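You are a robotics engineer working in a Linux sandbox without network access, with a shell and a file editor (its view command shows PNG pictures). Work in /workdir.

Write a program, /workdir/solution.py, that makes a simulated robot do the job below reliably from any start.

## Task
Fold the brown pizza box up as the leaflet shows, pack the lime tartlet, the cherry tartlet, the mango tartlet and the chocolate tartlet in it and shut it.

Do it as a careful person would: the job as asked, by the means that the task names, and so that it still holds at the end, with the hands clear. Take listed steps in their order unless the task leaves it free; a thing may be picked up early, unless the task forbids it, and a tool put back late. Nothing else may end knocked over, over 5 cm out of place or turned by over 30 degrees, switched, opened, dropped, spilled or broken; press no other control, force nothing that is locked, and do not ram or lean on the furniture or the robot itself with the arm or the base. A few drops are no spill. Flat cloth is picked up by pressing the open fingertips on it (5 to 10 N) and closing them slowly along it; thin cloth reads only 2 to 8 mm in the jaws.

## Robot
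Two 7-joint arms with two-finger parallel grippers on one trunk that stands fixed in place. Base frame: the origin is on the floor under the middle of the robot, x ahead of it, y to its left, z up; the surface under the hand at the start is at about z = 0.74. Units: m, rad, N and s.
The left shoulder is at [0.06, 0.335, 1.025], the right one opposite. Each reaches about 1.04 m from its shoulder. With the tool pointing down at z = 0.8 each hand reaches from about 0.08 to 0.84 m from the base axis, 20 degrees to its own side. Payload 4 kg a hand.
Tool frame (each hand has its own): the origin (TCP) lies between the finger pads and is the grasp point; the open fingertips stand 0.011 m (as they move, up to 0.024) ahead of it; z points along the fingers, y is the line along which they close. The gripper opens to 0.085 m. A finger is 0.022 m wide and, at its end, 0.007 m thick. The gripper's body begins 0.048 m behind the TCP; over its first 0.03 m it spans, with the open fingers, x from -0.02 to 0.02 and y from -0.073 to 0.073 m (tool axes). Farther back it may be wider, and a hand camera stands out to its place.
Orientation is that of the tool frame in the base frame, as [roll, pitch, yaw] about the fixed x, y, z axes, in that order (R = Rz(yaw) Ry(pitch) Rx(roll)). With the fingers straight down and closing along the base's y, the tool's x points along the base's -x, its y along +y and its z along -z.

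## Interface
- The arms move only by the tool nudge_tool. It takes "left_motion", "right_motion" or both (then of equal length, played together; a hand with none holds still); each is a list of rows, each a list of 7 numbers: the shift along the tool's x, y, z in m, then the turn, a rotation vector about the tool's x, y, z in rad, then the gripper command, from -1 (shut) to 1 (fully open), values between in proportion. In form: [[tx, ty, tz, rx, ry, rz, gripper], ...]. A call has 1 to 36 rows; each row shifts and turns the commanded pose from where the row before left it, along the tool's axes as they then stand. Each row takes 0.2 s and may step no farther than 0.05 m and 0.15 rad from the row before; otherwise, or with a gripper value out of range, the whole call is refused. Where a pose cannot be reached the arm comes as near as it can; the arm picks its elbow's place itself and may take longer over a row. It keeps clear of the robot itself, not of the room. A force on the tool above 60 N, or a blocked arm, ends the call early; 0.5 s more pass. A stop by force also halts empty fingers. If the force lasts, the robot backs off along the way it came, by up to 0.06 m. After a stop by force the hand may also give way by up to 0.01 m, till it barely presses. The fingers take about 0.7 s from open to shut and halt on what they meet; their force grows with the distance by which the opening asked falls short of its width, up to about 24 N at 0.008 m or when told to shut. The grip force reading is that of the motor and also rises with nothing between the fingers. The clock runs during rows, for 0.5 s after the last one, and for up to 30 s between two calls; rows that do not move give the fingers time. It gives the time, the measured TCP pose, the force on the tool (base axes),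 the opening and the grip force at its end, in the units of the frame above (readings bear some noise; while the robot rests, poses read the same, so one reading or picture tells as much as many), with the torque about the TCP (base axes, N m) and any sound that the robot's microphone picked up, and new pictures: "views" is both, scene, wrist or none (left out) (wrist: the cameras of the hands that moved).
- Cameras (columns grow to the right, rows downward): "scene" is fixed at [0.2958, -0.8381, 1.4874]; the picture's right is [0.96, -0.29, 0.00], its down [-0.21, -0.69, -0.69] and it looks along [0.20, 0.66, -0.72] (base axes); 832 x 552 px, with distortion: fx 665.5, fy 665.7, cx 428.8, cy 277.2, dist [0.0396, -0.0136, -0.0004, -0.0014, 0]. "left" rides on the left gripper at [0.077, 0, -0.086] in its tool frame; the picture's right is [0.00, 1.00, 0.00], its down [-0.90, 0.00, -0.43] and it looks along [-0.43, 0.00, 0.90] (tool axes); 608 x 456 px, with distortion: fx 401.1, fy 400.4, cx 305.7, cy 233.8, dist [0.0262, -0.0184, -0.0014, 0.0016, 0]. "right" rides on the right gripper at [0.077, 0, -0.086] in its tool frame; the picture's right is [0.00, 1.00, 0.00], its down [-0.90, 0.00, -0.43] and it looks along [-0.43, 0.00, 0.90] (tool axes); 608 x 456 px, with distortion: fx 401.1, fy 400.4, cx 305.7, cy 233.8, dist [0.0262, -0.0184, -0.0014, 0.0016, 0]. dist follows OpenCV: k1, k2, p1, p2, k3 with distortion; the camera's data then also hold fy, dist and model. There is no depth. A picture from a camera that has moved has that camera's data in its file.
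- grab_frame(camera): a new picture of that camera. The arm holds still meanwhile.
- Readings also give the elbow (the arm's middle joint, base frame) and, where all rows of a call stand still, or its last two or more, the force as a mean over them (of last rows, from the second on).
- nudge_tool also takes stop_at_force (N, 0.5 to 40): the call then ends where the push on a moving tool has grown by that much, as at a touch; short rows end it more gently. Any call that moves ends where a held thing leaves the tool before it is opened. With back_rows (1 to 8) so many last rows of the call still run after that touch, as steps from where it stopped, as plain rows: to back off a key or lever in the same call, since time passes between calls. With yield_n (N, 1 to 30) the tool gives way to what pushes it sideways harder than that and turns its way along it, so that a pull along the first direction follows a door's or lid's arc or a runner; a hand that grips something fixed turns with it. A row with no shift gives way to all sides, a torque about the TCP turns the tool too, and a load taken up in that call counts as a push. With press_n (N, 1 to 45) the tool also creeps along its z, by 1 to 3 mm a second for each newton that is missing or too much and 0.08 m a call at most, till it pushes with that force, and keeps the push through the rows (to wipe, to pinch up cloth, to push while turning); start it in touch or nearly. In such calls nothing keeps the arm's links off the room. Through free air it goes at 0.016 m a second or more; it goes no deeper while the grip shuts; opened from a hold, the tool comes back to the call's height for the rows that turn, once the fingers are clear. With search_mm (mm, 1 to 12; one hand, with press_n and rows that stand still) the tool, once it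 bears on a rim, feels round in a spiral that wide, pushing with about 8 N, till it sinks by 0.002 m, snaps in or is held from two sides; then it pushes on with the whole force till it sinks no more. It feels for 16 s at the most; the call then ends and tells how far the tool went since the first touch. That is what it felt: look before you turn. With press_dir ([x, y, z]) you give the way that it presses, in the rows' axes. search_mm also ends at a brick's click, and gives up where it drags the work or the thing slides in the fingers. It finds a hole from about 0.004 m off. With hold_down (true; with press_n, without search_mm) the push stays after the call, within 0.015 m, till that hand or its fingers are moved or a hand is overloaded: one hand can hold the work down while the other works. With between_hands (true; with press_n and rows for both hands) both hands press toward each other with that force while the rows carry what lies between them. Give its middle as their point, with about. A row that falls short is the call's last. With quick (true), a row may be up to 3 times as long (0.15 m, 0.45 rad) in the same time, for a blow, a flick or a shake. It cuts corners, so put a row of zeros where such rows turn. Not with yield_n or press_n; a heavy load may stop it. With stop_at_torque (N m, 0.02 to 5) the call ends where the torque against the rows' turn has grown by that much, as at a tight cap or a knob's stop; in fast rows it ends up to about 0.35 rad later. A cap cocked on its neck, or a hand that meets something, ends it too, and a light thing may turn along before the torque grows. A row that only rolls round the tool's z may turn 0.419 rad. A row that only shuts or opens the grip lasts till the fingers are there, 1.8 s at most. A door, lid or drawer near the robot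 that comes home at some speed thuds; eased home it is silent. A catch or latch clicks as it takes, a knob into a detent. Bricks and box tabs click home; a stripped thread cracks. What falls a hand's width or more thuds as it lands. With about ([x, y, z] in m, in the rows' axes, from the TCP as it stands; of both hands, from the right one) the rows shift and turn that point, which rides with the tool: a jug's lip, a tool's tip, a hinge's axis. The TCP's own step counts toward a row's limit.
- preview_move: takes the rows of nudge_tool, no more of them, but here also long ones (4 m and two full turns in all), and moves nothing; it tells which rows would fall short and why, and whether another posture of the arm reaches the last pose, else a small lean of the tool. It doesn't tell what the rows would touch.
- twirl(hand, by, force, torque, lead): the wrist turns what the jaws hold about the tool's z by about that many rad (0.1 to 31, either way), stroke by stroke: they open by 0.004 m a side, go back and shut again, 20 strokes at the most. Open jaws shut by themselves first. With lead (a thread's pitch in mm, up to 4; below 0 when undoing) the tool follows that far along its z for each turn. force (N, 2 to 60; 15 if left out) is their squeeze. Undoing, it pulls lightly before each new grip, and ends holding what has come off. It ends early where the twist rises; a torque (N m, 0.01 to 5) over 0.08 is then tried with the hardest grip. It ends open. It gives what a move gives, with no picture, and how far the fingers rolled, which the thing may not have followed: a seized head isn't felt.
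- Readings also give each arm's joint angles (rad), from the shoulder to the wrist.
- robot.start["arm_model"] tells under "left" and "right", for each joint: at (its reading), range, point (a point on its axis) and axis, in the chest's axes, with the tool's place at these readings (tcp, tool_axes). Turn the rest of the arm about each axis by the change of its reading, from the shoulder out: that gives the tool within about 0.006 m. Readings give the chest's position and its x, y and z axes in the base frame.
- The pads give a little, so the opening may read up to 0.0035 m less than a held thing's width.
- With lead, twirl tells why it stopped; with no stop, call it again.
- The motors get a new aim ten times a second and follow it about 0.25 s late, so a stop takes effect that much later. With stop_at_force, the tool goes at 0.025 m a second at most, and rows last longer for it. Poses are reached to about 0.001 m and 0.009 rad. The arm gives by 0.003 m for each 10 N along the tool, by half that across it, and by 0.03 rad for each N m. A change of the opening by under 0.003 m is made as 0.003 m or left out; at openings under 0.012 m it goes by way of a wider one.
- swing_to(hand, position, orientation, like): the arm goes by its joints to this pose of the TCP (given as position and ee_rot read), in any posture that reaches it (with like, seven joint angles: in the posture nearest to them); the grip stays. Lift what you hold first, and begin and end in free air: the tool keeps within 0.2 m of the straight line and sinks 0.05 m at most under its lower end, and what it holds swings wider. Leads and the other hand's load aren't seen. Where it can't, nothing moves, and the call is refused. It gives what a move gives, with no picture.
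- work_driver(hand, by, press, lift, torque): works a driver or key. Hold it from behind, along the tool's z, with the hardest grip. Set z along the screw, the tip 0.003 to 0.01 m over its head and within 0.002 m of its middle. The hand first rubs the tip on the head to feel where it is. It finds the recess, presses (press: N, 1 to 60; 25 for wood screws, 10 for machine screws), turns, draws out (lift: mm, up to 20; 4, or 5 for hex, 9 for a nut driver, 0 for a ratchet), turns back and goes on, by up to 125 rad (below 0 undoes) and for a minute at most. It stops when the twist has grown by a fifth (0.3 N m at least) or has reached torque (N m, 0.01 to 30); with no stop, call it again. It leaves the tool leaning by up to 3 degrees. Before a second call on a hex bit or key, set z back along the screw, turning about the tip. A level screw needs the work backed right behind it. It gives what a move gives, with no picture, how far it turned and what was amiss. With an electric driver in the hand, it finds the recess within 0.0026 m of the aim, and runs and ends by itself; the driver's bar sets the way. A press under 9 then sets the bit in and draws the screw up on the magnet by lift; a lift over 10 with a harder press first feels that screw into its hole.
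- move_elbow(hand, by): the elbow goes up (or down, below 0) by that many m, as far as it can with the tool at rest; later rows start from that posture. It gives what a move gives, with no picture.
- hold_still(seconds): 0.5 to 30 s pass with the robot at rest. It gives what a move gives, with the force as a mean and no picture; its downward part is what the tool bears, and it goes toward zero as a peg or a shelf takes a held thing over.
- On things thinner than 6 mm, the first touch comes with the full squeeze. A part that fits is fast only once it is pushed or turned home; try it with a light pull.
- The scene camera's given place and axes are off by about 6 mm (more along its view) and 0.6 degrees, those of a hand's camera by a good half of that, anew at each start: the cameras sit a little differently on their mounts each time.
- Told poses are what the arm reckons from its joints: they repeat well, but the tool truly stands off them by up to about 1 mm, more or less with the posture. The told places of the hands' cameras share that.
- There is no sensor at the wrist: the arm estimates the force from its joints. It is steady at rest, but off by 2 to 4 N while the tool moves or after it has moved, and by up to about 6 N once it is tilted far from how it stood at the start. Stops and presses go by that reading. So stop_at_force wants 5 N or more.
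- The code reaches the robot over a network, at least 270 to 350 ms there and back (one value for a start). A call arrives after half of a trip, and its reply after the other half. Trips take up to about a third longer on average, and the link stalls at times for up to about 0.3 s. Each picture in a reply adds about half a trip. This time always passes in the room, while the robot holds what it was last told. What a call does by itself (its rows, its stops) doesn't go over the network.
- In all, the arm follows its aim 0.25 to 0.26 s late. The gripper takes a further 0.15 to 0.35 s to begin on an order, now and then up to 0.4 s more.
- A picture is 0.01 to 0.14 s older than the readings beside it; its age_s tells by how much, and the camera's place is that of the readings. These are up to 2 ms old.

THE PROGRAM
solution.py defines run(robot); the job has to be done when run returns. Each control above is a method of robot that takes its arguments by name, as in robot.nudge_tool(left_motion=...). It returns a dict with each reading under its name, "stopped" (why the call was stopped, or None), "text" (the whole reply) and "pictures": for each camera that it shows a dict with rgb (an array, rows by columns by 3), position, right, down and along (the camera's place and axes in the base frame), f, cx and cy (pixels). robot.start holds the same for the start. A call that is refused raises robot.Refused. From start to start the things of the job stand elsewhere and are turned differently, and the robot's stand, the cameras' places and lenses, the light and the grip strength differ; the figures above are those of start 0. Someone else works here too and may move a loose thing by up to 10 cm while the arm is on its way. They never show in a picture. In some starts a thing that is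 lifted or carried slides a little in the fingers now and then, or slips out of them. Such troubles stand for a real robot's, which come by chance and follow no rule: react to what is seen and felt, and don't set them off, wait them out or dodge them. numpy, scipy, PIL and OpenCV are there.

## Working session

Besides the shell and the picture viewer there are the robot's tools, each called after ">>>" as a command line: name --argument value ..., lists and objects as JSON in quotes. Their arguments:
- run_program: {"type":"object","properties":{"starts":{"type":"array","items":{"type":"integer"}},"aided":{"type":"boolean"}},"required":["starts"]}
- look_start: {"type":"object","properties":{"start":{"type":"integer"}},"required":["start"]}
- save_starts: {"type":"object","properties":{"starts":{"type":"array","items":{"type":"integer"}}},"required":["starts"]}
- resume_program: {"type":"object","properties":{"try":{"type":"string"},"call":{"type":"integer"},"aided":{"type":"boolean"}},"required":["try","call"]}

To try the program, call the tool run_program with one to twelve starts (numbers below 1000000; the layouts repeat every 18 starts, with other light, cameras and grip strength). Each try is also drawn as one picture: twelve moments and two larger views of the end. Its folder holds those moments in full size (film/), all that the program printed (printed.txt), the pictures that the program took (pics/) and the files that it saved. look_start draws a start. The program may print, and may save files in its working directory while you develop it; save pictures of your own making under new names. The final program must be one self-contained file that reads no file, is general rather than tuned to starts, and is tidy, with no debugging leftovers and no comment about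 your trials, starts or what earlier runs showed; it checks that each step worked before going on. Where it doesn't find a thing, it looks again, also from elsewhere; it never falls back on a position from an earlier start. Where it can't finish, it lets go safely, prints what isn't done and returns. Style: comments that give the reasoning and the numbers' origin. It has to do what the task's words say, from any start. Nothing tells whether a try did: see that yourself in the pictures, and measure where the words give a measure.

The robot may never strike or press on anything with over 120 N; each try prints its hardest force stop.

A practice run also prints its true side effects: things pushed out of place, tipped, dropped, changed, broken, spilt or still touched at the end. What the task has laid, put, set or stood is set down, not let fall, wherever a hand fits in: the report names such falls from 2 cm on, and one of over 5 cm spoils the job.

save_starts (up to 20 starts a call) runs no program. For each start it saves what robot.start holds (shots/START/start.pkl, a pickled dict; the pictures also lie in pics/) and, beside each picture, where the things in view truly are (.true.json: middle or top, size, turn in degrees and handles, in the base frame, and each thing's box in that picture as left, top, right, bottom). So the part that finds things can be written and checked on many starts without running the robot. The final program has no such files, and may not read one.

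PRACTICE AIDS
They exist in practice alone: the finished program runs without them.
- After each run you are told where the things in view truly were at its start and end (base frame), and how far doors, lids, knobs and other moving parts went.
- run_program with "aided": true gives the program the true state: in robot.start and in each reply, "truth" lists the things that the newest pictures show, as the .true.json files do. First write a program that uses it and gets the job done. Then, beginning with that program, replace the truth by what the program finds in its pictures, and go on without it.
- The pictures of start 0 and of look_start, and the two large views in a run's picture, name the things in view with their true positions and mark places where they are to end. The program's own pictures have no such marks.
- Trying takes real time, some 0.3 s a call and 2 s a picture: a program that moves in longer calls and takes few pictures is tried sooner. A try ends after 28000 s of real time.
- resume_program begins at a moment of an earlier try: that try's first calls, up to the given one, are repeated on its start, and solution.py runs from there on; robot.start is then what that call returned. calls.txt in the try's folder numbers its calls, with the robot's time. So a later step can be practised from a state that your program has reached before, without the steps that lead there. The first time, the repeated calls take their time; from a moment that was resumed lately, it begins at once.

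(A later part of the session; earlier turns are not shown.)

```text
truly, parts that move: brown pizza box left lid wing turns from 90 (shut) to 0 (open) degrees: 0 at the start, 0 to 154.9 on the way, 92.2 at the end; brown pizza box left back ear turns from 90 (shut) to 0 (open) degrees: 0 at the start, -27.9 to 150.6 on the way, 89.3 at the end; brown pizza box lid turns from 90 (shut) to 0 (open) degrees: 0 at the start, -1.2 to 93.4 on the way, 93.4 at the end; brown pizza box lid flap turns from 90 (shut) to 0 (open) degrees: 0 at the start, 0 to 114.2 on the way, 86.1 at the end; brown pizza box back wall turns from 90 (shut) to 0 (open) degrees: -0 at the start, -0.1 to 90.6 on the way, 87.1 at the end; brown pizza box inner wall turns from 90 (shut) to 0 (open) degrees: 0 at the start, 0 to 107.2 on the way, 89 at the end; brown pizza box wall top turns from 90 (shut) to 0 (open) degrees: 0 at the start, 0 to 97.7 on the way, 90.1 at the end; brown pizza box front wall turns from 90 (shut) to 0 (open) degrees: -0 at the start, -0.1 to 91.9 on the way, 89.3 at the end
Done: the box is folded, packed and shut.

start 243: the program ran to its end; ended at 784 s after 203 calls; force stops 0; side effects: none; picture: runs/095_start243/film.png
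truly, at the start (base frame, m): brown pizza box middle [0.576, 0.066, 0.741], turned 13.0 degrees; lime tartlet middle [0.535, 0.48, 0.755], turned -8.0 degrees; brown pizza box inside top [0.576, 0.067, 0.743], turned 13.0 degrees; cherry tartlet middle [0.663, -0.296, 0.755], turned 88.0 degrees; mango tartlet middle [0.738, 0.47, 0.755], turned 67.0 degrees; chocolate tartlet middle [0.745, -0.199, 0.755], turned 108.0 degrees; brown pizza box left front ear middle [0.493, -0.077, 0.741], turned to 0.0 degrees (shut 90.0, open 0.0); brown pizza box lid middle [0.524, 0.291, 0.741], turned to 0.0 degrees (shut 90.0, open 0.0); brown pizza box left lid wing middle [0.423, 0.271, 0.741], turned to 0.0 degrees (shut 90.0, open 0.0); brown pizza box wall top middle [0.608, -0.074, 0.741], turned to 0.0 degrees (shut 90.0, open 0.0); brown pizza box front wall middle [0.602, -0.05, 0.741], turned to -0.0 degrees (shut 90.0, open 0.0); brown pizza box inner wall middle [0.613, -0.098, 0.741], turned to 0.0 degrees (shut 90.0, open 0.0); brown pizza box back wall middle [0.55, 0.181, 0.741], turned to -0.0 degrees (shut 90.0, open 0.0); brown pizza box left back ear middle [0.44, 0.155, 0.741], turned to 0.0 degrees (shut 90.0, open 0.0); brown pizza box lid flap middle [0.5, 0.397, 0.741], turned to 0.0 degrees (shut 90.0, open 0.0); brown pizza box left side middle [0.466, 0.04, 0.741], turned to 0.0 degrees (shut 90.0, open 0.0)
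truly, at the end (base frame, m): brown pizza box middle [0.572, -0.068, 0.741], turned 0.0 degrees; brown pizza box inside top [0.572, -0.066, 0.743], turned 0.0 degrees; brown pizza box wall top middle [0.572, -0.161, 0.785], turned to 90.3 degrees (shut 90.0, open 0.0); brown pizza box front wall middle [0.572, -0.165, 0.763], turned to 89.3 degrees (shut 90.0, open 0.0); brown pizza box lid flap middle [0.572, -0.153, 0.766], turned to 86.1 degrees (shut 90.0, open 0.0); brown pizza box inner wall middle [0.572, -0.158, 0.763], turned to 88.8 degrees (shut 90.0, open 0.0); brown pizza box lid middle [0.572, -0.061, 0.784], turned to 93.4 degrees (shut 90.0, open 0.0); brown pizza box right lid wing middle [0.658, -0.064, 0.767], turned to 94.4 degrees (shut 90.0, open 0.0); brown pizza box left lid wing middle [0.486, -0.063, 0.767], turned to 93.8 degrees (shut 90.0, open 0.0); brown pizza box right side middle [0.663, -0.068, 0.763], turned to 89.7 degrees (shut 90.0, open 0.0); brown pizza box left side middle [0.48, -0.068, 0.763], turned to 89.4 degrees (shut 90.0, open 0.0); brown pizza box back wall middle [0.572, 0.03, 0.763], turned to 87.1 degrees (shut 90.0, open 0.0); box leaflet middle [0.921, 0.062, 0.873], turned -92.0 degrees
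truly, parts that move: brown pizza box left front ear turns from 90 (shut) to 0 (open) degrees: 0 at the start, -27.9 to 143.9 on the way, 89.5 at the end; brown pizza box lid turns from 90 (shut) to 0 (open) degrees: 0 at the start, -1.3 to 93.4 on the way, 93.4 at the end; brown pizza box left lid wing turns from 90 (shut) to 0 (open) degrees: 0 at the start, 0 to 157.2 on the way, 93.8 at the end; brown pizza box wall top turns from 90 (shut) to 0 (open) degrees: 0 at the start, 0 to 97.7 on the way, 90.3 at the end; brown pizza box front wall turns from 90 (shut) to 0 (open) degrees: -0 at the start, -0.1 to 91.6 on the way, 89.3 at the end; brown pizza box inner wall turns from 90 (shut) to 0 (open) degrees: 0 at the start, 0 to 103.2 on the way, 88.8 at the end; brown pizza box back wall turns from 90 (shut) to 0 (open) degrees: -0 at the start, -0.1 to 90.6 on the way, 87.1 at the end; brown pizza box left back ear turns from 90 (shut) to 0 (open) degrees: 0 at the start, -27.9 to 145.5 on the way, 89.3 at the end
Done: the box is folded, packed and shut.

start 244: the program ran to its end; ended at 806 s after 212 calls; force stops 0; side effects: none; picture: runs/095_start244/film.png
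truly, at the start (base frame, m): brown pizza box middle [0.609, -0.037, 0.741], turned 21.0 degrees; lime tartlet middle [0.637, 0.361, 0.755], turned 104.0 degrees; brown pizza box inside top [0.608, -0.035, 0.743], turned 21.0 degrees; cherry tartlet middle [0.55, -0.293, 0.755], turned -65.0 degrees; mango tartlet middle [0.816, 0.283, 0.755], turned -19.0 degrees; chocolate tartlet middle [0.654, -0.352, 0.755], turned 143.0 degrees; brown pizza box lid middle [0.526, 0.179, 0.741], turned to 0.0 degrees (shut 90.0, open 0.0); brown pizza box lid flap middle [0.488, 0.281, 0.741], turned to 0.0 degrees (shut 90.0, open 0.0); brown pizza box left lid wing middle [0.428, 0.145, 0.741], turned to 0.0 degrees (shut 90.0, open 0.0); brown pizza box left front ear middle [0.546, -0.189, 0.741], turned to 0.0 degrees (shut 90.0, open 0.0); brown pizza box right lid wing middle [0.622, 0.219, 0.741], turned to 0.0 degrees (shut 90.0, open 0.0); brown pizza box back wall middle [0.567, 0.074, 0.741], turned to -0.0 degrees (shut 90.0, open 0.0); brown pizza box left back ear middle [0.461, 0.033, 0.741], turned to 0.0 degrees (shut 90.0, open 0.0); brown pizza box left side middle [0.503, -0.077, 0.741], turned to 0.0 degrees (shut 90.0, open 0.0); brown pizza box right back ear middle [0.672, 0.114, 0.741], turned to 0.0 degrees (shut 90.0, open 0.0); brown pizza box inner wall middle [0.669, -0.193, 0.741], turned to 0.0 degrees (shut 90.0, open 0.0)
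truly, at the end (base frame, m): brown pizza box middle [0.573, -0.073, 0.741], turned 2.0 degrees; brown pizza box inside top [0.573, -0.072, 0.743], turned 2.0 degrees; brown pizza box wall top middle [0.576, -0.167, 0.785], turned to 90.0 degrees (shut 90.0, open 0.0); brown pizza box front wall middle [0.576, -0.17, 0.763], turned to 89.3 degrees (shut 90.0, open 0.0); brown pizza box inner wall middle [0.576, -0.163, 0.763], turned to 89.0 degrees (shut 90.0, open 0.0); brown pizza box lid flap middle [0.575, -0.159, 0.764], turned to 86.1 degrees (shut 90.0, open 0.0); brown pizza box lid middle [0.573, -0.066, 0.783], turned to 93.5 degrees (shut 90.0, open 0.0); brown pizza box left lid wing middle [0.487, -0.072, 0.766], turned to 94.5 degrees (shut 90.0, open 0.0); brown pizza box left side middle [0.481, -0.076, 0.763], turned to 89.6 degrees (shut 90.0, open 0.0); brown pizza box right lid wing middle [0.658, -0.067, 0.766], turned to 94.5 degrees (shut 90.0, open 0.0); brown pizza box right side middle [0.665, -0.071, 0.763], turned to 89.3 degrees (shut 90.0, open 0.0); brown pizza box back wall middle [0.57, 0.024, 0.763], turned to 87.4 degrees (shut 90.0, open 0.0)
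truly, parts that move: brown pizza box lid turns from 90 (shut) to 0 (open) degrees: 0 at the start, -1.2 to 93.5 on the way, 93.5 at the end; brown pizza box lid flap turns from 90 (shut) to 0 (open) degrees: 0 at the start, 0 to 116.1 on the way, 86.1 at the end; brown pizza box left lid wing turns from 90 (shut) to 0 (open) degrees: 0 at the start, 0 to 158.4 on the way, 94.5 at the end; brown pizza box left front ear turns from 90 (shut) to 0 (open) degrees: 0 at the start, -27.9 to 149.6 on the way, 89.5 at the end; brown pizza box right lid wing turns from 90 (shut) to 0 (open) degrees: 0 at the start, 0 to 158.5 on the way, 94.5 at the end; brown pizza box back wall turns from 90 (shut) to 0 (open) degrees: -0 at the start, -0.1 to 90.6 on the way, 87.4 at the end; brown pizza box left back ear turns from 90 (shut) to 0 (open) degrees: 0 at the start, -27.9 to 148.6 on the way, 89.3 at the end; brown pizza box left side turns from 90 (shut) to 0 (open) degrees: 0 at the start, 0 to 146.5 on the way, 89.6 at the end
Done: the box is folded, packed and shut.

start 245: the program ran to its end; ended at 830 s after 221 calls; force stops 0; side effects: none; picture: runs/095_start245/film.png
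truly, at the start (base frame, m): brown pizza box middle [0.594, 0.064, 0.741], turned 168.0 degrees; lime tartlet middle [0.613, 0.391, 0.755], turned 145.0 degrees; brown pizza box inside top [0.594, 0.062, 0.743], turned 168.0 degrees; cherry tartlet middle [0.48, -0.336, 0.755], turned 38.0 degrees; mango tartlet middle [0.799, 0.408, 0.755], turned -168.0 degrees; chocolate tartlet middle [0.679, -0.343, 0.755], turned -90.0 degrees; brown pizza box right front ear middle [0.509, 0.205, 0.741], turned to -0.0 degrees (shut 90.0, open 0.0); brown pizza box right lid wing middle [0.444, -0.144, 0.741], turned to 0.0 degrees (shut 90.0, open 0.0); brown pizza box front wall middle [0.619, 0.18, 0.741], turned to -0.0 degrees (shut 90.0, open 0.0); brown pizza box wall top middle [0.624, 0.204, 0.741], turned to 0.0 degrees (shut 90.0, open 0.0); brown pizza box right side middle [0.484, 0.087, 0.741], turned to 0.0 degrees (shut 90.0, open 0.0); brown pizza box inner wall middle [0.629, 0.228, 0.741], turned to 0.0 degrees (shut 90.0, open 0.0); brown pizza box lid middle [0.546, -0.162, 0.741], turned to 0.0 degrees (shut 90.0, open 0.0); brown pizza box right back ear middle [0.459, -0.028, 0.741], turned to 0.0 degrees (shut 90.0, open 0.0); brown pizza box lid flap middle [0.524, -0.269, 0.741], turned to 0.0 degrees (shut 90.0, open 0.0); brown pizza box back wall middle [0.57, -0.052, 0.741], turned to -0.0 degrees (shut 90.0, open 0.0)
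truly, at the end (base frame, m): brown pizza box middle [0.546, 0.074, 0.741], turned 180.0 degrees; brown pizza box inside top [0.546, 0.072, 0.743], turned 180.0 degrees; brown pizza box wall top middle [0.547, 0.167, 0.785], turned to 90.1 degrees (shut 90.0, open 0.0); brown pizza box front wall middle [0.547, 0.17, 0.763], turned to 89.3 degrees (shut 90.0, open 0.0); brown pizza box lid flap middle [0.547, 0.159, 0.764], turned to 85.8 degrees (shut 90.0, open 0.0); brown pizza box inner wall middle [0.547, 0.163, 0.763], turned to 88.9 degrees (shut 90.0, open 0.0); brown pizza box lid middle [0.546, 0.066, 0.783], turned to 93.7 degrees (shut 90.0, open 0.0); brown pizza box right lid wing middle [0.46, 0.07, 0.766], turned to 92.9 degrees (shut 90.0, open 0.0); brown pizza box right side middle [0.455, 0.074, 0.763], turned to 89.7 degrees (shut 90.0, open 0.0); brown pizza box left lid wing middle [0.632, 0.068, 0.766], turned to 95.2 degrees (shut 90.0, open 0.0); brown pizza box left side middle [0.638, 0.073, 0.763], turned to 89.3 degrees (shut 90.0, open 0.0); brown pizza box back wall middle [0.546, -0.024, 0.763], turned to 87.1 degrees (shut 90.0, open 0.0); box leaflet middle [0.886, 0.054, 0.873], turned -90.0 degrees
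truly, parts that move: brown pizza box right front ear turns from 90 (shut) to 0 (open) degrees: -0 at the start, -27.9 to 152.4 on the way, 89.5 at the end; brown pizza box right lid wing turns from 90 (shut) to 0 (open) degrees: 0 at the start, 0 to 155.6 on the way, 92.9 at the end; brown pizza box front wall turns from 90 (shut) to 0 (open) degrees: -0 at the start, -0 to 92 on the way, 89.3 at the end; brown pizza box wall top turns from 90 (shut) to 0 (open) degrees: 0 at the start, 0 to 97.7 on the way, 90.1 at the end; brown pizza box right side turns from 90 (shut) to 0 (open) degrees: 0 at the start, 0 to 146.3 on the way, 89.7 at the end; brown pizza box inner wall turns from 90 (shut) to 0 (open) degrees: 0 at the start, 0 to 105.5 on the way, 88.9 at the end; brown pizza box lid turns from 90 (shut) to 0 (open) degrees: 0 at the start, -1.2 to 93.7 on the way, 93.7 at the end; brown pizza box right back ear turns from 90 (shut) to 0 (open) degrees: 0 at the start, -27.9 to 150 on the way, 89.3 at the end
  trouble: a move ended early (stopped in row 19 (right hand): the held thing left the tool; the commanded pose is now the measured one)
  trouble: a move ended early (stopped in row 6 (right hand): the held thing left the tool; the commanded pose is now the measured one)
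Done: the box is folded, packed and shut.

start 246: the program ran to its end; ended at 800 s after 212 calls; force stops 0; side effects: none; picture: runs/095_start246/film.png
truly, at the start (base frame, m): brown pizza box middle [0.578, -0.032, 0.741], turned -14.0 degrees; lime tartlet middle [0.674, 0.386, 0.755], turned -102.0 degrees; brown pizza box inside top [0.578, -0.03, 0.743], turned -14.0 degrees; cherry tartlet middle [0.436, -0.38, 0.755], turned -177.0 degrees; mango tartlet middle [0.439, 0.305, 0.755], turned 88.0 degrees; chocolate tartlet middle [0.607, -0.449, 0.755], turned -84.0 degrees; brown pizza box left back ear middle [0.496, 0.109, 0.741], turned to 0.0 degrees (shut 90.0, open 0.0); brown pizza box left lid wing middle [0.533, 0.22, 0.741], turned to 0.0 degrees (shut 90.0, open 0.0); brown pizza box back wall middle [0.606, 0.083, 0.741], turned to -0.0 degrees (shut 90.0, open 0.0); brown pizza box lid middle [0.633, 0.193, 0.741], turned to 0.0 degrees (shut 90.0, open 0.0); brown pizza box inner wall middle [0.538, -0.195, 0.741], turned to 0.0 degrees (shut 90.0, open 0.0); brown pizza box wall top middle [0.544, -0.171, 0.741], turned to 0.0 degrees (shut 90.0, open 0.0); brown pizza box front wall middle [0.55, -0.147, 0.741], turned to -0.0 degrees (shut 90.0, open 0.0); brown pizza box left front ear middle [0.439, -0.122, 0.741], turned to -0.0 degrees (shut 90.0, open 0.0); brown pizza box left side middle [0.468, -0.005, 0.741], turned to 0.0 degrees (shut 90.0, open 0.0); brown pizza box lid flap middle [0.659, 0.298, 0.741], turned to 0.0 degrees (shut 90.0, open 0.0)
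truly, at the end (base frame, m): brown pizza box middle [0.532, -0.072, 0.741], turned 1.0 degrees; brown pizza box inside top [0.532, -0.07, 0.743], turned 1.0 degrees; brown pizza box wall top middle [0.534, -0.166, 0.785], turned to 89.5 degrees (shut 90.0, open 0.0); brown pizza box front wall middle [0.534, -0.169, 0.763], turned to 89.3 degrees (shut 90.0, open 0.0); brown pizza box inner wall middle [0.534, -0.162, 0.763], turned to 89.5 degrees (shut 90.0, open 0.0); brown pizza box lid flap middle [0.534, -0.157, 0.764], turned to 85.6 degrees (shut 90.0, open 0.0); brown pizza box lid middle [0.532, -0.065, 0.783], turned to 93.9 degrees (shut 90.0, open 0.0); brown pizza box left lid wing middle [0.446, -0.069, 0.766], turned to 93.5 degrees (shut 90.0, open 0.0); brown pizza box right lid wing middle [0.617, -0.066, 0.766], turned to 94.9 degrees (shut 90.0, open 0.0); brown pizza box left side middle [0.44, -0.074, 0.763], turned to 89.5 degrees (shut 90.0, open 0.0); brown pizza box right side middle [0.624, -0.07, 0.763], turned to 89.3 degrees (shut 90.0, open 0.0); box leaflet middle [0.823, -0.228, 0.873], turned -93.0 degrees; brown pizza box back wall middle [0.53, 0.026, 0.763], turned to 87.2 degrees (shut 90.0, open 0.0)
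truly, parts that move: brown pizza box left back ear turns from 90 (shut) to 0 (open) degrees: 0 at the start, -27.9 to 147.8 on the way, 89.3 at the end; brown pizza box left lid wing turns from 90 (shut) to 0 (open) degrees: 0 at the start, 0 to 156.6 on the way, 93.5 at the end; brown pizza box back wall turns from 90 (shut) to 0 (open) degrees: -0 at the start, -0 to 91.1 on the way, 87.2 at the end; brown pizza box lid turns from 90 (shut) to 0 (open) degrees: 0 at the start, -1.1 to 93.9 on the way, 93.9 at the end; brown pizza box inner wall turns from 90 (shut) to 0 (open) degrees: 0 at the start, 0 to 105.2 on the way, 89.5 at the end; brown pizza box wall top turns from 90 (shut) to 0 (open) degrees: 0 at the start, 0 to 97.7 on the way, 89.5 at the end; brown pizza box front wall turns from 90 (shut) to 0 (open) degrees: -0 at the start, -0.1 to 91.7 on the way, 89.3 at the end; brown pizza box left front ear turns from 90 (shut) to 0 (open) degrees: -0 at the start, -27.9 to 146.5 on the way, 89.5 at the end
Done: the box is folded, packed and shut.

start 247: the program ran to its end; ended at 927 s after 262 calls; force stops 0; side effects: tartlet broken; picture: runs/095_start247/film.png
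truly, at the start (base frame, m): brown pizza box middle [0.594, 0.038, 0.741], turned 21.0 degrees; lime tartlet middle [0.524, 0.456, 0.755], turned 36.0 degrees; brown pizza box inside top [0.593, 0.039, 0.743], turned 21.0 degrees; cherry tartlet middle [0.521, -0.352, 0.755], turned 170.0 degrees; mango tartlet middle [0.764, 0.333, 0.755], turned -83.0 degrees; chocolate tartlet middle [0.637, -0.342, 0.755], turned -146.0 degrees; brown pizza box lid middle [0.51, 0.253, 0.741], turned to 0.0 degrees (shut 90.0, open 0.0); brown pizza box lid flap middle [0.471, 0.354, 0.741], turned to 0.0 degrees (shut 90.0, open 0.0); brown pizza box left lid wing middle [0.412, 0.218, 0.741], turned to 0.0 degrees (shut 90.0, open 0.0); brown pizza box right lid wing middle [0.606, 0.293, 0.741], turned to 0.0 degrees (shut 90.0, open 0.0); brown pizza box back wall middle [0.551, 0.148, 0.741], turned to -0.0 degrees (shut 90.0, open 0.0); brown pizza box left back ear middle [0.446, 0.106, 0.741], turned to 0.0 degrees (shut 90.0, open 0.0); brown pizza box left front ear middle [0.532, -0.116, 0.741], turned to 0.0 degrees (shut 90.0, open 0.0); brown pizza box right back ear middle [0.656, 0.188, 0.741], turned to 0.0 degrees (shut 90.0, open 0.0); brown pizza box inner wall middle [0.654, -0.119, 0.741], turned to 0.0 degrees (shut 90.0, open 0.0); brown pizza box wall top middle [0.646, -0.096, 0.741], turned to 0.0 degrees (shut 90.0, open 0.0)
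truly, at the end (base frame, m): brown pizza box middle [0.553, -0.075, 0.741], turned 1.0 degrees; cherry tartlet middle [0.588, -0.108, 0.758], turned 169.0 degrees; mango tartlet middle [0.759, 0.329, 0.755], turned -79.0 degrees; chocolate tartlet middle [0.637, -0.342, 0.755], turned -146.0 degrees; brown pizza box right lid wing middle [0.636, 0.088, 0.861], turned to 95.1 degrees (shut 90.0, open 0.0); brown pizza box lid middle [0.551, 0.1, 0.85], turned to 15.5 degrees (shut 90.0, open 0.0); box leaflet middle [0.874, 0.047, 0.873], turned -83.0 degrees; brown pizza box right back ear middle [0.619, 0.021, 0.763], turned to 86.4 degrees (shut 90.0, open 0.0); brown pizza box wall top middle [0.555, -0.169, 0.784], turned to 92.0 degrees (shut 90.0, open 0.0); brown pizza box back wall middle [0.552, 0.037, 0.756], turned to 43.7 degrees (shut 90.0, open 0.0); brown pizza box front wall middle [0.555, -0.172, 0.763], turned to 89.3 degrees (shut 90.0, open 0.0); brown pizza box inner wall middle [0.555, -0.165, 0.763], turned to 87.0 degrees (shut 90.0, open 0.0); brown pizza box right side middle [0.645, -0.074, 0.763], turned to 89.8 degrees (shut 90.0, open 0.0); brown pizza box left side middle [0.462, -0.076, 0.763], turned to 89.3 degrees (shut 90.0, open 0.0)
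truly, parts that move: brown pizza box lid turns from 90 (shut) to 0 (open) degrees: 0 at the start, -1.2 to 34.1 on the way, 15.5 at the end; brown pizza box lid flap turns from 90 (shut) to 0 (open) degrees: 0 at the start, 0 to 116.3 on the way, 68.3 at the end; brown pizza box left lid wing turns from 90 (shut) to 0 (open) degrees: 0 at the start, 0 to 157.1 on the way, 93.7 at the end; brown pizza box right lid wing turns from 90 (shut) to 0 (open) degrees: 0 at the start, 0 to 159.5 on the way, 95.1 at the end; brown pizza box back wall turns from 90 (shut) to 0 (open) degrees: -0 at the start, -0.1 to 90.6 on the way, 43.7 at the end; brown pizza box left back ear turns from 90 (shut) to 0 (open) degrees: 0 at the start, -30.2 to 143.8 on the way, 85.4 at the end; brown pizza box left front ear turns from 90 (shut) to 0 (open) degrees: 0 at the start, -30.2 to 147.3 on the way, 89.5 at the end; brown pizza box right back ear turns from 90 (shut) to 0 (open) degrees: 0 at the start, -27.9 to 148.6 on the way, 86.4 at the end
  trouble: the mango tartlet is not in the fingers
  trouble: the mango tartlet is not in the fingers
  trouble: the mango tartlet is not in the fingers
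  trouble: the mango tartlet is not in the fingers
  trouble: the mango tartlet is not in the fingers
  trouble: the mango tartlet is not in the fingers
  trouble: the mango tartlet is not in the fingers
  trouble: the mango tartlet is not in the fingers
Not done: pack the tartlets; shut the lid.

start 248: the program ran to its end; ended at 853 s after 225 calls; force stops 0; side effects: none; picture: runs/095_start248/film.png
truly, at the start (base frame, m): brown pizza box middle [0.636, -0.062, 0.741], turned 31.0 degrees; lime tartlet middle [0.49, 0.384, 0.755], turned -75.0 degrees; brown pizza box inside top [0.635, -0.06, 0.743], turned 31.0 degrees; cherry tartlet middle [0.669, -0.346, 0.755], turned 83.0 degrees; mango tartlet middle [0.739, 0.329, 0.755], turned 162.0 degrees; chocolate tartlet middle [0.815, -0.337, 0.755], turned 76.0 degrees; brown pizza box lid flap middle [0.463, 0.231, 0.741], turned to 0.0 degrees (shut 90.0, open 0.0); brown pizza box lid middle [0.518, 0.137, 0.741], turned to 0.0 degrees (shut 90.0, open 0.0); brown pizza box right lid wing middle [0.606, 0.193, 0.741], turned to 0.0 degrees (shut 90.0, open 0.0); brown pizza box left lid wing middle [0.427, 0.087, 0.741], turned to 0.0 degrees (shut 90.0, open 0.0); brown pizza box left side middle [0.538, -0.119, 0.741], turned to 0.0 degrees (shut 90.0, open 0.0); brown pizza box left front ear middle [0.599, -0.223, 0.741], turned to 0.0 degrees (shut 90.0, open 0.0); brown pizza box back wall middle [0.575, 0.04, 0.741], turned to -0.0 degrees (shut 90.0, open 0.0); brown pizza box right back ear middle [0.673, 0.097, 0.741], turned to 0.0 degrees (shut 90.0, open 0.0); brown pizza box left back ear middle [0.478, -0.018, 0.741], turned to 0.0 degrees (shut 90.0,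 open 0.0); brown pizza box front wall middle [0.696, -0.164, 0.741], turned to -0.0 degrees (shut 90.0, open 0.0)
truly, at the end (base frame, m): brown pizza box middle [0.574, -0.075, 0.741], turned 1.0 degrees; brown pizza box inside top [0.574, -0.073, 0.743], turned 1.0 degrees; brown pizza box wall top middle [0.575, -0.168, 0.784], turned to 90.7 degrees (shut 90.0, open 0.0); brown pizza box front wall middle [0.575, -0.171, 0.763], turned to 89.3 degrees (shut 90.0, open 0.0); brown pizza box lid flap middle [0.575, -0.16, 0.765], turned to 85.9 degrees (shut 90.0, open 0.0); brown pizza box inner wall middle [0.575, -0.164, 0.763], turned to 88.4 degrees (shut 90.0, open 0.0); brown pizza box lid middle [0.574, -0.067, 0.783], turned to 93.6 degrees (shut 90.0, open 0.0); brown pizza box left lid wing middle [0.488, -0.072, 0.767], turned to 93.8 degrees (shut 90.0, open 0.0); brown pizza box right lid wing middle [0.659, -0.069, 0.767], turned to 94.3 degrees (shut 90.0, open 0.0); brown pizza box left side middle [0.482, -0.076, 0.763], turned to 89.7 degrees (shut 90.0, open 0.0); brown pizza box right side middle [0.666, -0.073, 0.763], turned to 89.3 degrees (shut 90.0, open 0.0); brown pizza box back wall middle [0.572, 0.023, 0.763], turned to 87.1 degrees (shut 90.0, open 0.0)
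truly, parts that move: brown pizza box lid flap turns from 90 (shut) to 0 (open) degrees: 0 at the start, 0 to 114.4 on the way, 85.9 at the end; brown pizza box lid turns from 90 (shut) to 0 (open) degrees: 0 at the start, -1.2 to 93.6 on the way, 93.6 at the end; brown pizza box right lid wing turns from 90 (shut) to 0 (open) degrees: 0 at the start, 0 to 158.1 on the way, 94.3 at the end; brown pizza box left lid wing turns from 90 (shut) to 0 (open) degrees: 0 at the start, 0 to 157 on the way, 93.8 at the end; brown pizza box left side turns from 90 (shut) to 0 (open) degrees: 0 at the start, 0 to 145.6 on the way, 89.7 at the end; brown pizza box left front ear turns from 90 (shut) to 0 (open) degrees: 0 at the start, -26.8 to 149.9 on the way, 89.5 at the end; brown pizza box back wall turns from 90 (shut) to 0 (open) degrees: -0 at the start, -0.2 to 90.6 on the way, 87.1 at the end; brown pizza box right back ear turns from 90 (shut) to 0 (open) degrees: 0 at the start, -27.9 to 145.2 on the way, 89.3 at the end
  trouble: a move ended early (stopped in row 14 (right hand): the held thing left the tool; the commanded pose is now the measured one)
  trouble: a move ended early (stopped in row 13 (right hand): the held thing left the tool; the commanded pose is now the measured one)
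Done: the box is folded, packed and shut.

start 249: the program ran to its end; ended at 853 s after 225 calls; force stops 0; side effects: none; picture: runs/095_start249/film.png
truly, at the start (base frame, m): brown pizza box middle [0.645, -0.053, 0.741], turned -8.0 degrees; lime tartlet middle [0.539, 0.329, 0.755], turned -127.0 degrees; brown pizza box inside top [0.646, -0.051, 0.743], turned -8.0 degrees; cherry tartlet middle [0.613, -0.382, 0.755], turned -115.0 degrees; mango tartlet middle [0.727, 0.367, 0.755], turned 175.0 degrees; chocolate tartlet middle [0.733, -0.299, 0.755], turned 100.0 degrees; brown pizza box left lid wing middle [0.575, 0.193, 0.741], turned to 0.0 degrees (shut 90.0, open 0.0); brown pizza box left back ear middle [0.55, 0.079, 0.741], turned to 0.0 degrees (shut 90.0, open 0.0); brown pizza box lid middle [0.677, 0.176, 0.741], turned to 0.0 degrees (shut 90.0, open 0.0); brown pizza box left front ear middle [0.517, -0.157, 0.741], turned to -0.0 degrees (shut 90.0, open 0.0); brown pizza box back wall middle [0.662, 0.064, 0.741], turned to -0.0 degrees (shut 90.0, open 0.0); brown pizza box lid flap middle [0.692, 0.284, 0.741], turned to 0.0 degrees (shut 90.0, open 0.0); brown pizza box left side middle [0.533, -0.038, 0.741], turned to 0.0 degrees (shut 90.0, open 0.0); brown pizza box wall top middle [0.626, -0.195, 0.741], turned to 0.0 degrees (shut 90.0, open 0.0); brown pizza box front wall middle [0.629, -0.17, 0.741], turned to -0.0 degrees (shut 90.0, open 0.0); brown pizza box inner wall middle [0.622, -0.219, 0.741], turned to 0.0 degrees (shut 90.0, open 0.0)
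truly, at the end (base frame, m): brown pizza box middle [0.622, -0.07, 0.741], turned 1.0 degrees; brown pizza box inside top [0.622, -0.068, 0.743], turned 1.0 degrees; brown pizza box wall top middle [0.623, -0.163, 0.785], turned to 90.5 degrees (shut 90.0, open 0.0); brown pizza box front wall middle [0.623, -0.166, 0.763], turned to 89.3 degrees (shut 90.0, open 0.0); brown pizza box lid flap middle [0.623, -0.155, 0.765], turned to 85.8 degrees (shut 90.0, open 0.0); brown pizza box inner wall middle [0.623, -0.159, 0.763], turned to 88.6 degrees (shut 90.0, open 0.0); brown pizza box lid middle [0.621, -0.063, 0.783], turned to 93.7 degrees (shut 90.0, open 0.0); brown pizza box left lid wing middle [0.536, -0.066, 0.767], turned to 94.2 degrees (shut 90.0, open 0.0); brown pizza box right lid wing middle [0.707, -0.064, 0.767], turned to 93.7 degrees (shut 90.0, open 0.0); brown pizza box left side middle [0.53, -0.071, 0.763], turned to 89.8 degrees (shut 90.0, open 0.0); brown pizza box right side middle [0.713, -0.069, 0.763], turned to 89.4 degrees (shut 90.0, open 0.0); brown pizza box back wall middle [0.62, 0.028, 0.763], turned to 87.1 degrees (shut 90.0, open 0.0); brown pizza box left back ear middle [0.553, 0.023, 0.763], turned to 89.3 degrees (shut 90.0, open 0.0); box leaflet middle [0.934, -0.096, 0.873], turned -83.0 degrees
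truly, parts that move: brown pizza box left lid wing turns from 90 (shut) to 0 (open) degrees: 0 at the start, -0.1 to 158.1 on the way, 94.2 at the end; brown pizza box left back ear turns from 90 (shut) to 0 (open) degrees: 0 at the start, -27.9 to 148.7 on the way, 89.3 at the end; brown pizza box lid turns from 90 (shut) to 0 (open) degrees: 0 at the start, -1.2 to 93.7 on the way, 93.7 at the end; brown pizza box left front ear turns from 90 (shut) to 0 (open) degrees: -0 at the start, -27.9 to 145.8 on the way, 89.5 at the end; brown pizza box back wall turns from 90 (shut) to 0 (open) degrees: -0 at the start, -0.1 to 90.6 on the way, 87.1 at the end; brown pizza box lid flap turns from 90 (shut) to 0 (open) degrees: 0 at the start, 0 to 113.4 on the way, 85.8 at the end; brown pizza box left side turns from 90 (shut) to 0 (open) degrees: 0 at the start, 0 to 146.5 on the way, 89.8 at the end; brown pizza box wall top turns from 90 (shut) to 0 (open) degrees: 0 at the start, 0 to 97.7 on the way, 90.5 at the end
  trouble: a move ended early (stopped in row 5 (right hand): the held thing left the tool; the commanded pose is now the measured one)
Done: the box is folded, packed and shut.

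start 250: the program ran to its end; ended at 931 s after 269 calls; force stops 0; side effects: tartlet broken; picture: runs/095_start250/film.png
truly, at the start (base frame, m): brown pizza box middle [0.542, -0.037, 0.741], turned -16.0 degrees; lime tartlet middle [0.396, 0.157, 0.755], turned -148.0 degrees; brown pizza box inside top [0.543, -0.035, 0.743], turned -16.0 degrees; cherry tartlet middle [0.442, -0.383, 0.755], turned 96.0 degrees; mango tartlet middle [0.639, 0.377, 0.755], turned -12.0 degrees; chocolate tartlet middle [0.523, -0.318, 0.755], turned -8.0 degrees; brown pizza box inner wall middle [0.496, -0.198, 0.741], turned to 0.0 degrees (shut 90.0, open 0.0); brown pizza box wall top middle [0.503, -0.175, 0.741], turned to 0.0 degrees (shut 90.0, open 0.0); brown pizza box front wall middle [0.51, -0.151, 0.741], turned to -0.0 degrees (shut 90.0, open 0.0); brown pizza box right front ear middle [0.618, -0.184, 0.741], turned to 0.0 degrees (shut 90.0, open 0.0); brown pizza box left front ear middle [0.401, -0.122, 0.741], turned to 0.0 degrees (shut 90.0, open 0.0); brown pizza box right side middle [0.651, -0.068, 0.741], turned to 0.0 degrees (shut 90.0, open 0.0); brown pizza box left back ear middle [0.466, 0.107, 0.741], turned to 0.0 degrees (shut 90.0, open 0.0); brown pizza box left side middle [0.434, -0.006, 0.741], turned to 0.0 degrees (shut 90.0, open 0.0); brown pizza box left lid wing middle [0.507, 0.217, 0.741], turned to 0.0 degrees (shut 90.0, open 0.0); brown pizza box back wall middle [0.575, 0.077, 0.741], turned to -0.0 degrees (shut 90.0, open 0.0)
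truly, at the end (base frame, m): brown pizza box middle [0.542, -0.074, 0.741], turned 0.0 degrees; brown pizza box inside top [0.542, -0.072, 0.743], turned 0.0 degrees; cherry tartlet middle [0.444, -0.39, 0.755], turned 100.0 degrees; mango tartlet middle [0.639, 0.377, 0.755], turned -12.0 degrees; chocolate tartlet middle [0.542, -0.407, 0.755], turned -12.0 degrees; brown pizza box wall top middle [0.542, -0.167, 0.784], turned to 90.7 degrees (shut 90.0, open 0.0); brown pizza box front wall middle [0.542, -0.171, 0.763], turned to 89.3 degrees (shut 90.0, open 0.0); brown pizza box lid flap middle [0.541, 0.138, 0.942], turned to 66.8 degrees (shut 90.0, open 0.0); brown pizza box left side middle [0.45, -0.074, 0.763], turned to 89.2 degrees (shut 90.0, open 0.0); brown pizza box left lid wing middle [0.456, 0.088, 0.861], turned to 94.2 degrees (shut 90.0, open 0.0); brown pizza box lid middle [0.541, 0.101, 0.85], turned to 15.2 degrees (shut 90.0, open 0.0); brown pizza box right side middle [0.634, -0.074, 0.763], turned to 89.6 degrees (shut 90.0, open 0.0); brown pizza box right lid wing middle [0.627, 0.089, 0.861], turned to 95.0 degrees (shut 90.0, open 0.0); brown pizza box left back ear middle [0.474, 0.021, 0.763], turned to 85.2 degrees (shut 90.0, open 0.0)
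truly, parts that move: brown pizza box inner wall turns from 90 (shut) to 0 (open) degrees: 0 at the start, 0 to 105.7 on the way, 88.3 at the end; brown pizza box wall top turns from 90 (shut) to 0 (open) degrees: 0 at the start, 0 to 97.6 on the way, 90.7 at the end; brown pizza box front wall turns from 90 (shut) to 0 (open) degrees: -0 at the start, -0 to 91.6 on the way, 89.3 at the end; brown pizza box right front ear turns from 90 (shut) to 0 (open) degrees: 0 at the start, -27.9 to 146.7 on the way, 89.5 at the end; brown pizza box left front ear turns from 90 (shut) to 0 (open) degrees: 0 at the start, -27.9 to 146.9 on the way, 89.5 at the end; brown pizza box right side turns from 90 (shut) to 0 (open) degrees: 0 at the start, 0 to 146.5 on the way, 89.6 at the end; brown pizza box left back ear turns from 90 (shut) to 0 (open) degrees: 0 at the start, -27.9 to 145.3 on the way, 85.2 at the end; brown pizza box left side turns from 90 (shut) to 0 (open) degrees: 0 at the start, 0 to 146.5 on the way, 89.2 at the end
  trouble: the chocolate tartlet was not where it had been
  trouble: the cherry tartlet is not in the fingers
  trouble: the cherry tartlet is not in the fingers
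  trouble: the cherry tartlet is not in the fingers
  trouble: the cherry tartlet is not in the fingers
  trouble: the cherry tartlet is not in the fingers
  trouble: the cherry tartlet is not in the fingers
  trouble: the cherry tartlet is not in the fingers
  trouble: the cherry tartlet is not in the fingers
Not done: pack the tartlets; shut the lid.

start 251: the program ran to its end; ended at 797 s after 210 calls; force stops 0; side effects: none; picture: runs/095_start251/film.png
truly, at the start (base frame, m): brown pizza box middle [0.561, 0.004, 0.741], turned -19.0 degrees; lime tartlet middle [0.497, 0.279, 0.755], turned -158.0 degrees; brown pizza box inside top [0.562, 0.006, 0.743], turned -19.0 degrees; cherry tartlet middle [0.49, -0.468, 0.755], turned 135.0 degrees; mango tartlet middle [0.482, 0.414, 0.755], turned 42.0 degrees; chocolate tartlet middle [0.575, -0.367, 0.755], turned -87.0 degrees; brown pizza box left back ear middle [0.492, 0.151, 0.741], turned to 0.0 degrees (shut 90.0, open 0.0); brown pizza box back wall middle [0.599, 0.116, 0.741], turned to -0.0 degrees (shut 90.0, open 0.0); brown pizza box left lid wing middle [0.538, 0.259, 0.741], turned to 0.0 degrees (shut 90.0, open 0.0); brown pizza box left side middle [0.454, 0.04, 0.741], turned to 0.0 degrees (shut 90.0, open 0.0); brown pizza box lid middle [0.635, 0.223, 0.741], turned to 0.0 degrees (shut 90.0, open 0.0); brown pizza box inner wall middle [0.507, -0.155, 0.741], turned to 0.0 degrees (shut 90.0, open 0.0); brown pizza box right back ear middle [0.706, 0.079, 0.741], turned to 0.0 degrees (shut 90.0, open 0.0); brown pizza box wall top middle [0.515, -0.132, 0.741], turned to 0.0 degrees (shut 90.0, open 0.0); brown pizza box front wall middle [0.523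, -0.108, 0.741], turned to -0.0 degrees (shut 90.0, open 0.0); brown pizza box right lid wing middle [0.734, 0.193, 0.741], turned to 0.0 degrees (shut 90.0, open 0.0)
truly, at the end (base frame, m): brown pizza box middle [0.571, -0.07, 0.741], turned -1.0 degrees; brown pizza box inside top [0.571, -0.069, 0.743], turned -1.0 degrees; brown pizza box wall top middle [0.57, -0.164, 0.785], turned to 90.5 degrees (shut 90.0, open 0.0); brown pizza box front wall middle [0.57, -0.167, 0.763], turned to 89.3 degrees (shut 90.0, open 0.0); brown pizza box lid flap middle [0.57, -0.155, 0.765], turned to 86.0 degrees (shut 90.0, open 0.0); brown pizza box inner wall middle [0.57, -0.16, 0.763], turned to 88.5 degrees (shut 90.0, open 0.0); brown pizza box lid middle [0.571, -0.063, 0.783], turned to 93.5 degrees (shut 90.0, open 0.0); brown pizza box left lid wing middle [0.485, -0.065, 0.767], turned to 93.6 degrees (shut 90.0, open 0.0); brown pizza box right lid wing middle [0.657, -0.067, 0.767], turned to 94.1 degrees (shut 90.0, open 0.0); brown pizza box left side middle [0.479, -0.069, 0.763], turned to 89.6 degrees (shut 90.0, open 0.0); brown pizza box right side middle [0.663, -0.071, 0.763], turned to 89.2 degrees (shut 90.0, open 0.0); brown pizza box back wall middle [0.572, 0.027, 0.763], turned to 87.1 degrees (shut 90.0, open 0.0); box leaflet middle [0.918, -0.161, 0.873], turned -91.0 degrees
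truly, parts that move: brown pizza box left back ear turns from 90 (shut) to 0 (open) degrees: 0 at the start, -27.9 to 147.2 on the way, 89.3 at the end; brown pizza box back wall turns from 90 (shut) to 0 (open) degrees: -0 at the start, -0.2 to 90.7 on the way, 87.1 at the end; brown pizza box left lid wing turns from 90 (shut) to 0 (open) degrees: 0 at the start, 0 to 157 on the way, 93.6 at the end; brown pizza box left side turns from 90 (shut) to 0 (open) degrees: 0 at the start, 0 to 146.5 on the way, 89.6 at the end; brown pizza box lid turns from 90 (shut) to 0 (open) degrees: 0 at the start, -1.1 to 93.5 on the way, 93.5 at the end; brown pizza box inner wall turns from 90 (shut) to 0 (open) degrees: 0 at the start, 0 to 106.3 on the way, 88.5 at the end; brown pizza box right back ear turns from 90 (shut) to 0 (open) degrees: 0 at the start, -27.9 to 144.8 on the way, 89.3 at the end; brown pizza box wall top turns from 90 (shut) to 0 (open) degrees: 0 at the start, 0 to 97.5 on the way, 90.5 at the end
Done: the box is folded, packed and shut.
```

```bash
cd /workdir; ls runs/095_start241; cat dev/grips.py; head -c 1500 runs/095_start241/calls.txt; echo; sed -n 168,200p runs/095_start241/calls.txt | cut -c1-330
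```

```text
calls.txt
film
film.png
pics
printed.txt
solution.py
import re,glob,sys
for f in sorted(glob.glob('runs/[01]*/log.txt')):
    if int(f[5:8])<int(sys.argv[1]): continue
    L=open(f).read().splitlines(); out=[]; cur=None
    for l in L:
        m=re.match(r'\[(\d+)\] \d+s (pick|carry)<\w+:(\d+) (.*)',l)
        if not m: continue
        g=re.findall(r'g([\d.]+)/([\d.-]+)',m[4]); g=[x for x in g if float(x[0])<66]
        if m[2]=='pick':
            if not g: cur=None; continue
            g=min(g,key=lambda x:float(x[0]))
            if cur is None: cur=[m[1]]; out.append(cur)
            s=re.search(r'stopped in row (\d+)',l)
            cur.append(f"{g[0]}/{g[1]}"+(f'!{s[1]}' if s else ''))
        elif g and cur is not None:
            g=min(g,key=lambda x:float(x[0])); cur.append(f"c{g[0]}/{g[1]}"+('!' if 'stopped' in l else ''))
    print(f[5:-8])
    for c in out: print('   ',' '.join(c))
1 1.6 s nudge_tool
2 10.5 s nudge_tool
3 15.6 s nudge_tool
4 21.4 s nudge_tool
5 25.5 s nudge_tool
6 27.9 s nudge_tool
7 30.7 s nudge_tool
8 33.2 s nudge_tool
9 34.8 s hold_still
10 36.5 s nudge_tool
11 38.3 s nudge_tool
12 40.4 s nudge_tool
13 42.3 s nudge_tool
14 46.0 s nudge_tool
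15 51.7 s nudge_tool
16 60.2 s nudge_tool
17 63.1 s nudge_tool
18 66.8 s nudge_tool
19 71.7 s nudge_tool
20 74.3 s nudge_tool
21 76.2 s nudge_tool
22 79.1 s nudge_tool
23 81.4 s nudge_tool
24 83.7 s nudge_tool
25 86.6 s nudge_tool
26 91.5 s nudge_tool
27 93.8 s nudge_tool
28 101.9 s nudge_tool
29 103.0 s nudge_tool
30 104.7 s nudge_tool
31 113.6 s hold_still
32 116.5 s nudge_tool
33 119.5 s nudge_tool
34 123.2 s nudge_tool
35 128.3 s nudge_tool
36 130.8 s nudge_tool
37 132.7 s nudge_tool
38 135.6 s nudge_tool
39 137.9 s nudge_tool
40 140.3 s nudge_tool
41 143.3 s nudge_tool
42 148.2 s nudge_tool
43 150.5 s nudge_tool
44 158.6 s nudge_tool
45 159.7 s nudge_tool
46 168.6 s hold_still
47 172.3 s nudge_tool
48 175.3 s nudge_tool
49 179.1 s nudge_tool
50 185.1 s nudge_tool
51 187.8 s nudge_tool
52 194.2 s nudge_tool
53 199.0 s hold_still
54 202.1 s nudge_tool
55 208.9 s nudge_tool
56 213.7 s hold_still
57 217.0 s nudge_tool
58 219.2 s nudge_tool
59 222.9 s nudge_tool
60 228.4 s nudge_tool
61 231.1 s nudge_tool
62 237.4 s nudge_tool
63 242.3 s hold_still
64 245.5 s nudge_tool
65 252.2 s nudge_tool
66 257.1 s hold_still
67 260.2 s nudge_tool
68 262.5 s nudge_tool
69 266.2 s nudge_tool
70 271.4 s nudge_to
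168 661.1 s nudge_tool
169 664.0 s nudge_tool
170 666.5 s nudge_tool
171 668.1 s hold_still
172 671.5 s nudge_tool
173 673.1 s hold_still
174 675.2 s nudge_tool
175 677.1 s nudge_tool
176 679.5 s nudge_tool
177 683.7 s nudge_tool
178 689.2 s nudge_tool
179 694.7 s nudge_tool
180 697.0 s nudge_tool
181 699.8 s nudge_tool
182 702.2 s nudge_tool
183 703.9 s hold_still
184 706.4 s nudge_tool
185 708.1 s hold_still
186 710.4 s nudge_tool
187 712.4 s nudge_tool
188 714.0 s nudge_tool
189 718.1 s nudge_tool
190 723.4 s nudge_tool
191 728.0 s nudge_tool
192 730.5 s nudge_tool
193 733.3 s nudge_tool
194 735.9 s nudge_tool
195 737.5 s hold_still
196 740.0 s nudge_tool
197 741.8 s hold_still
198 743.9 s nudge_tool
199 745.9 s nudge_tool
200 747.8 s nudge_tool
```

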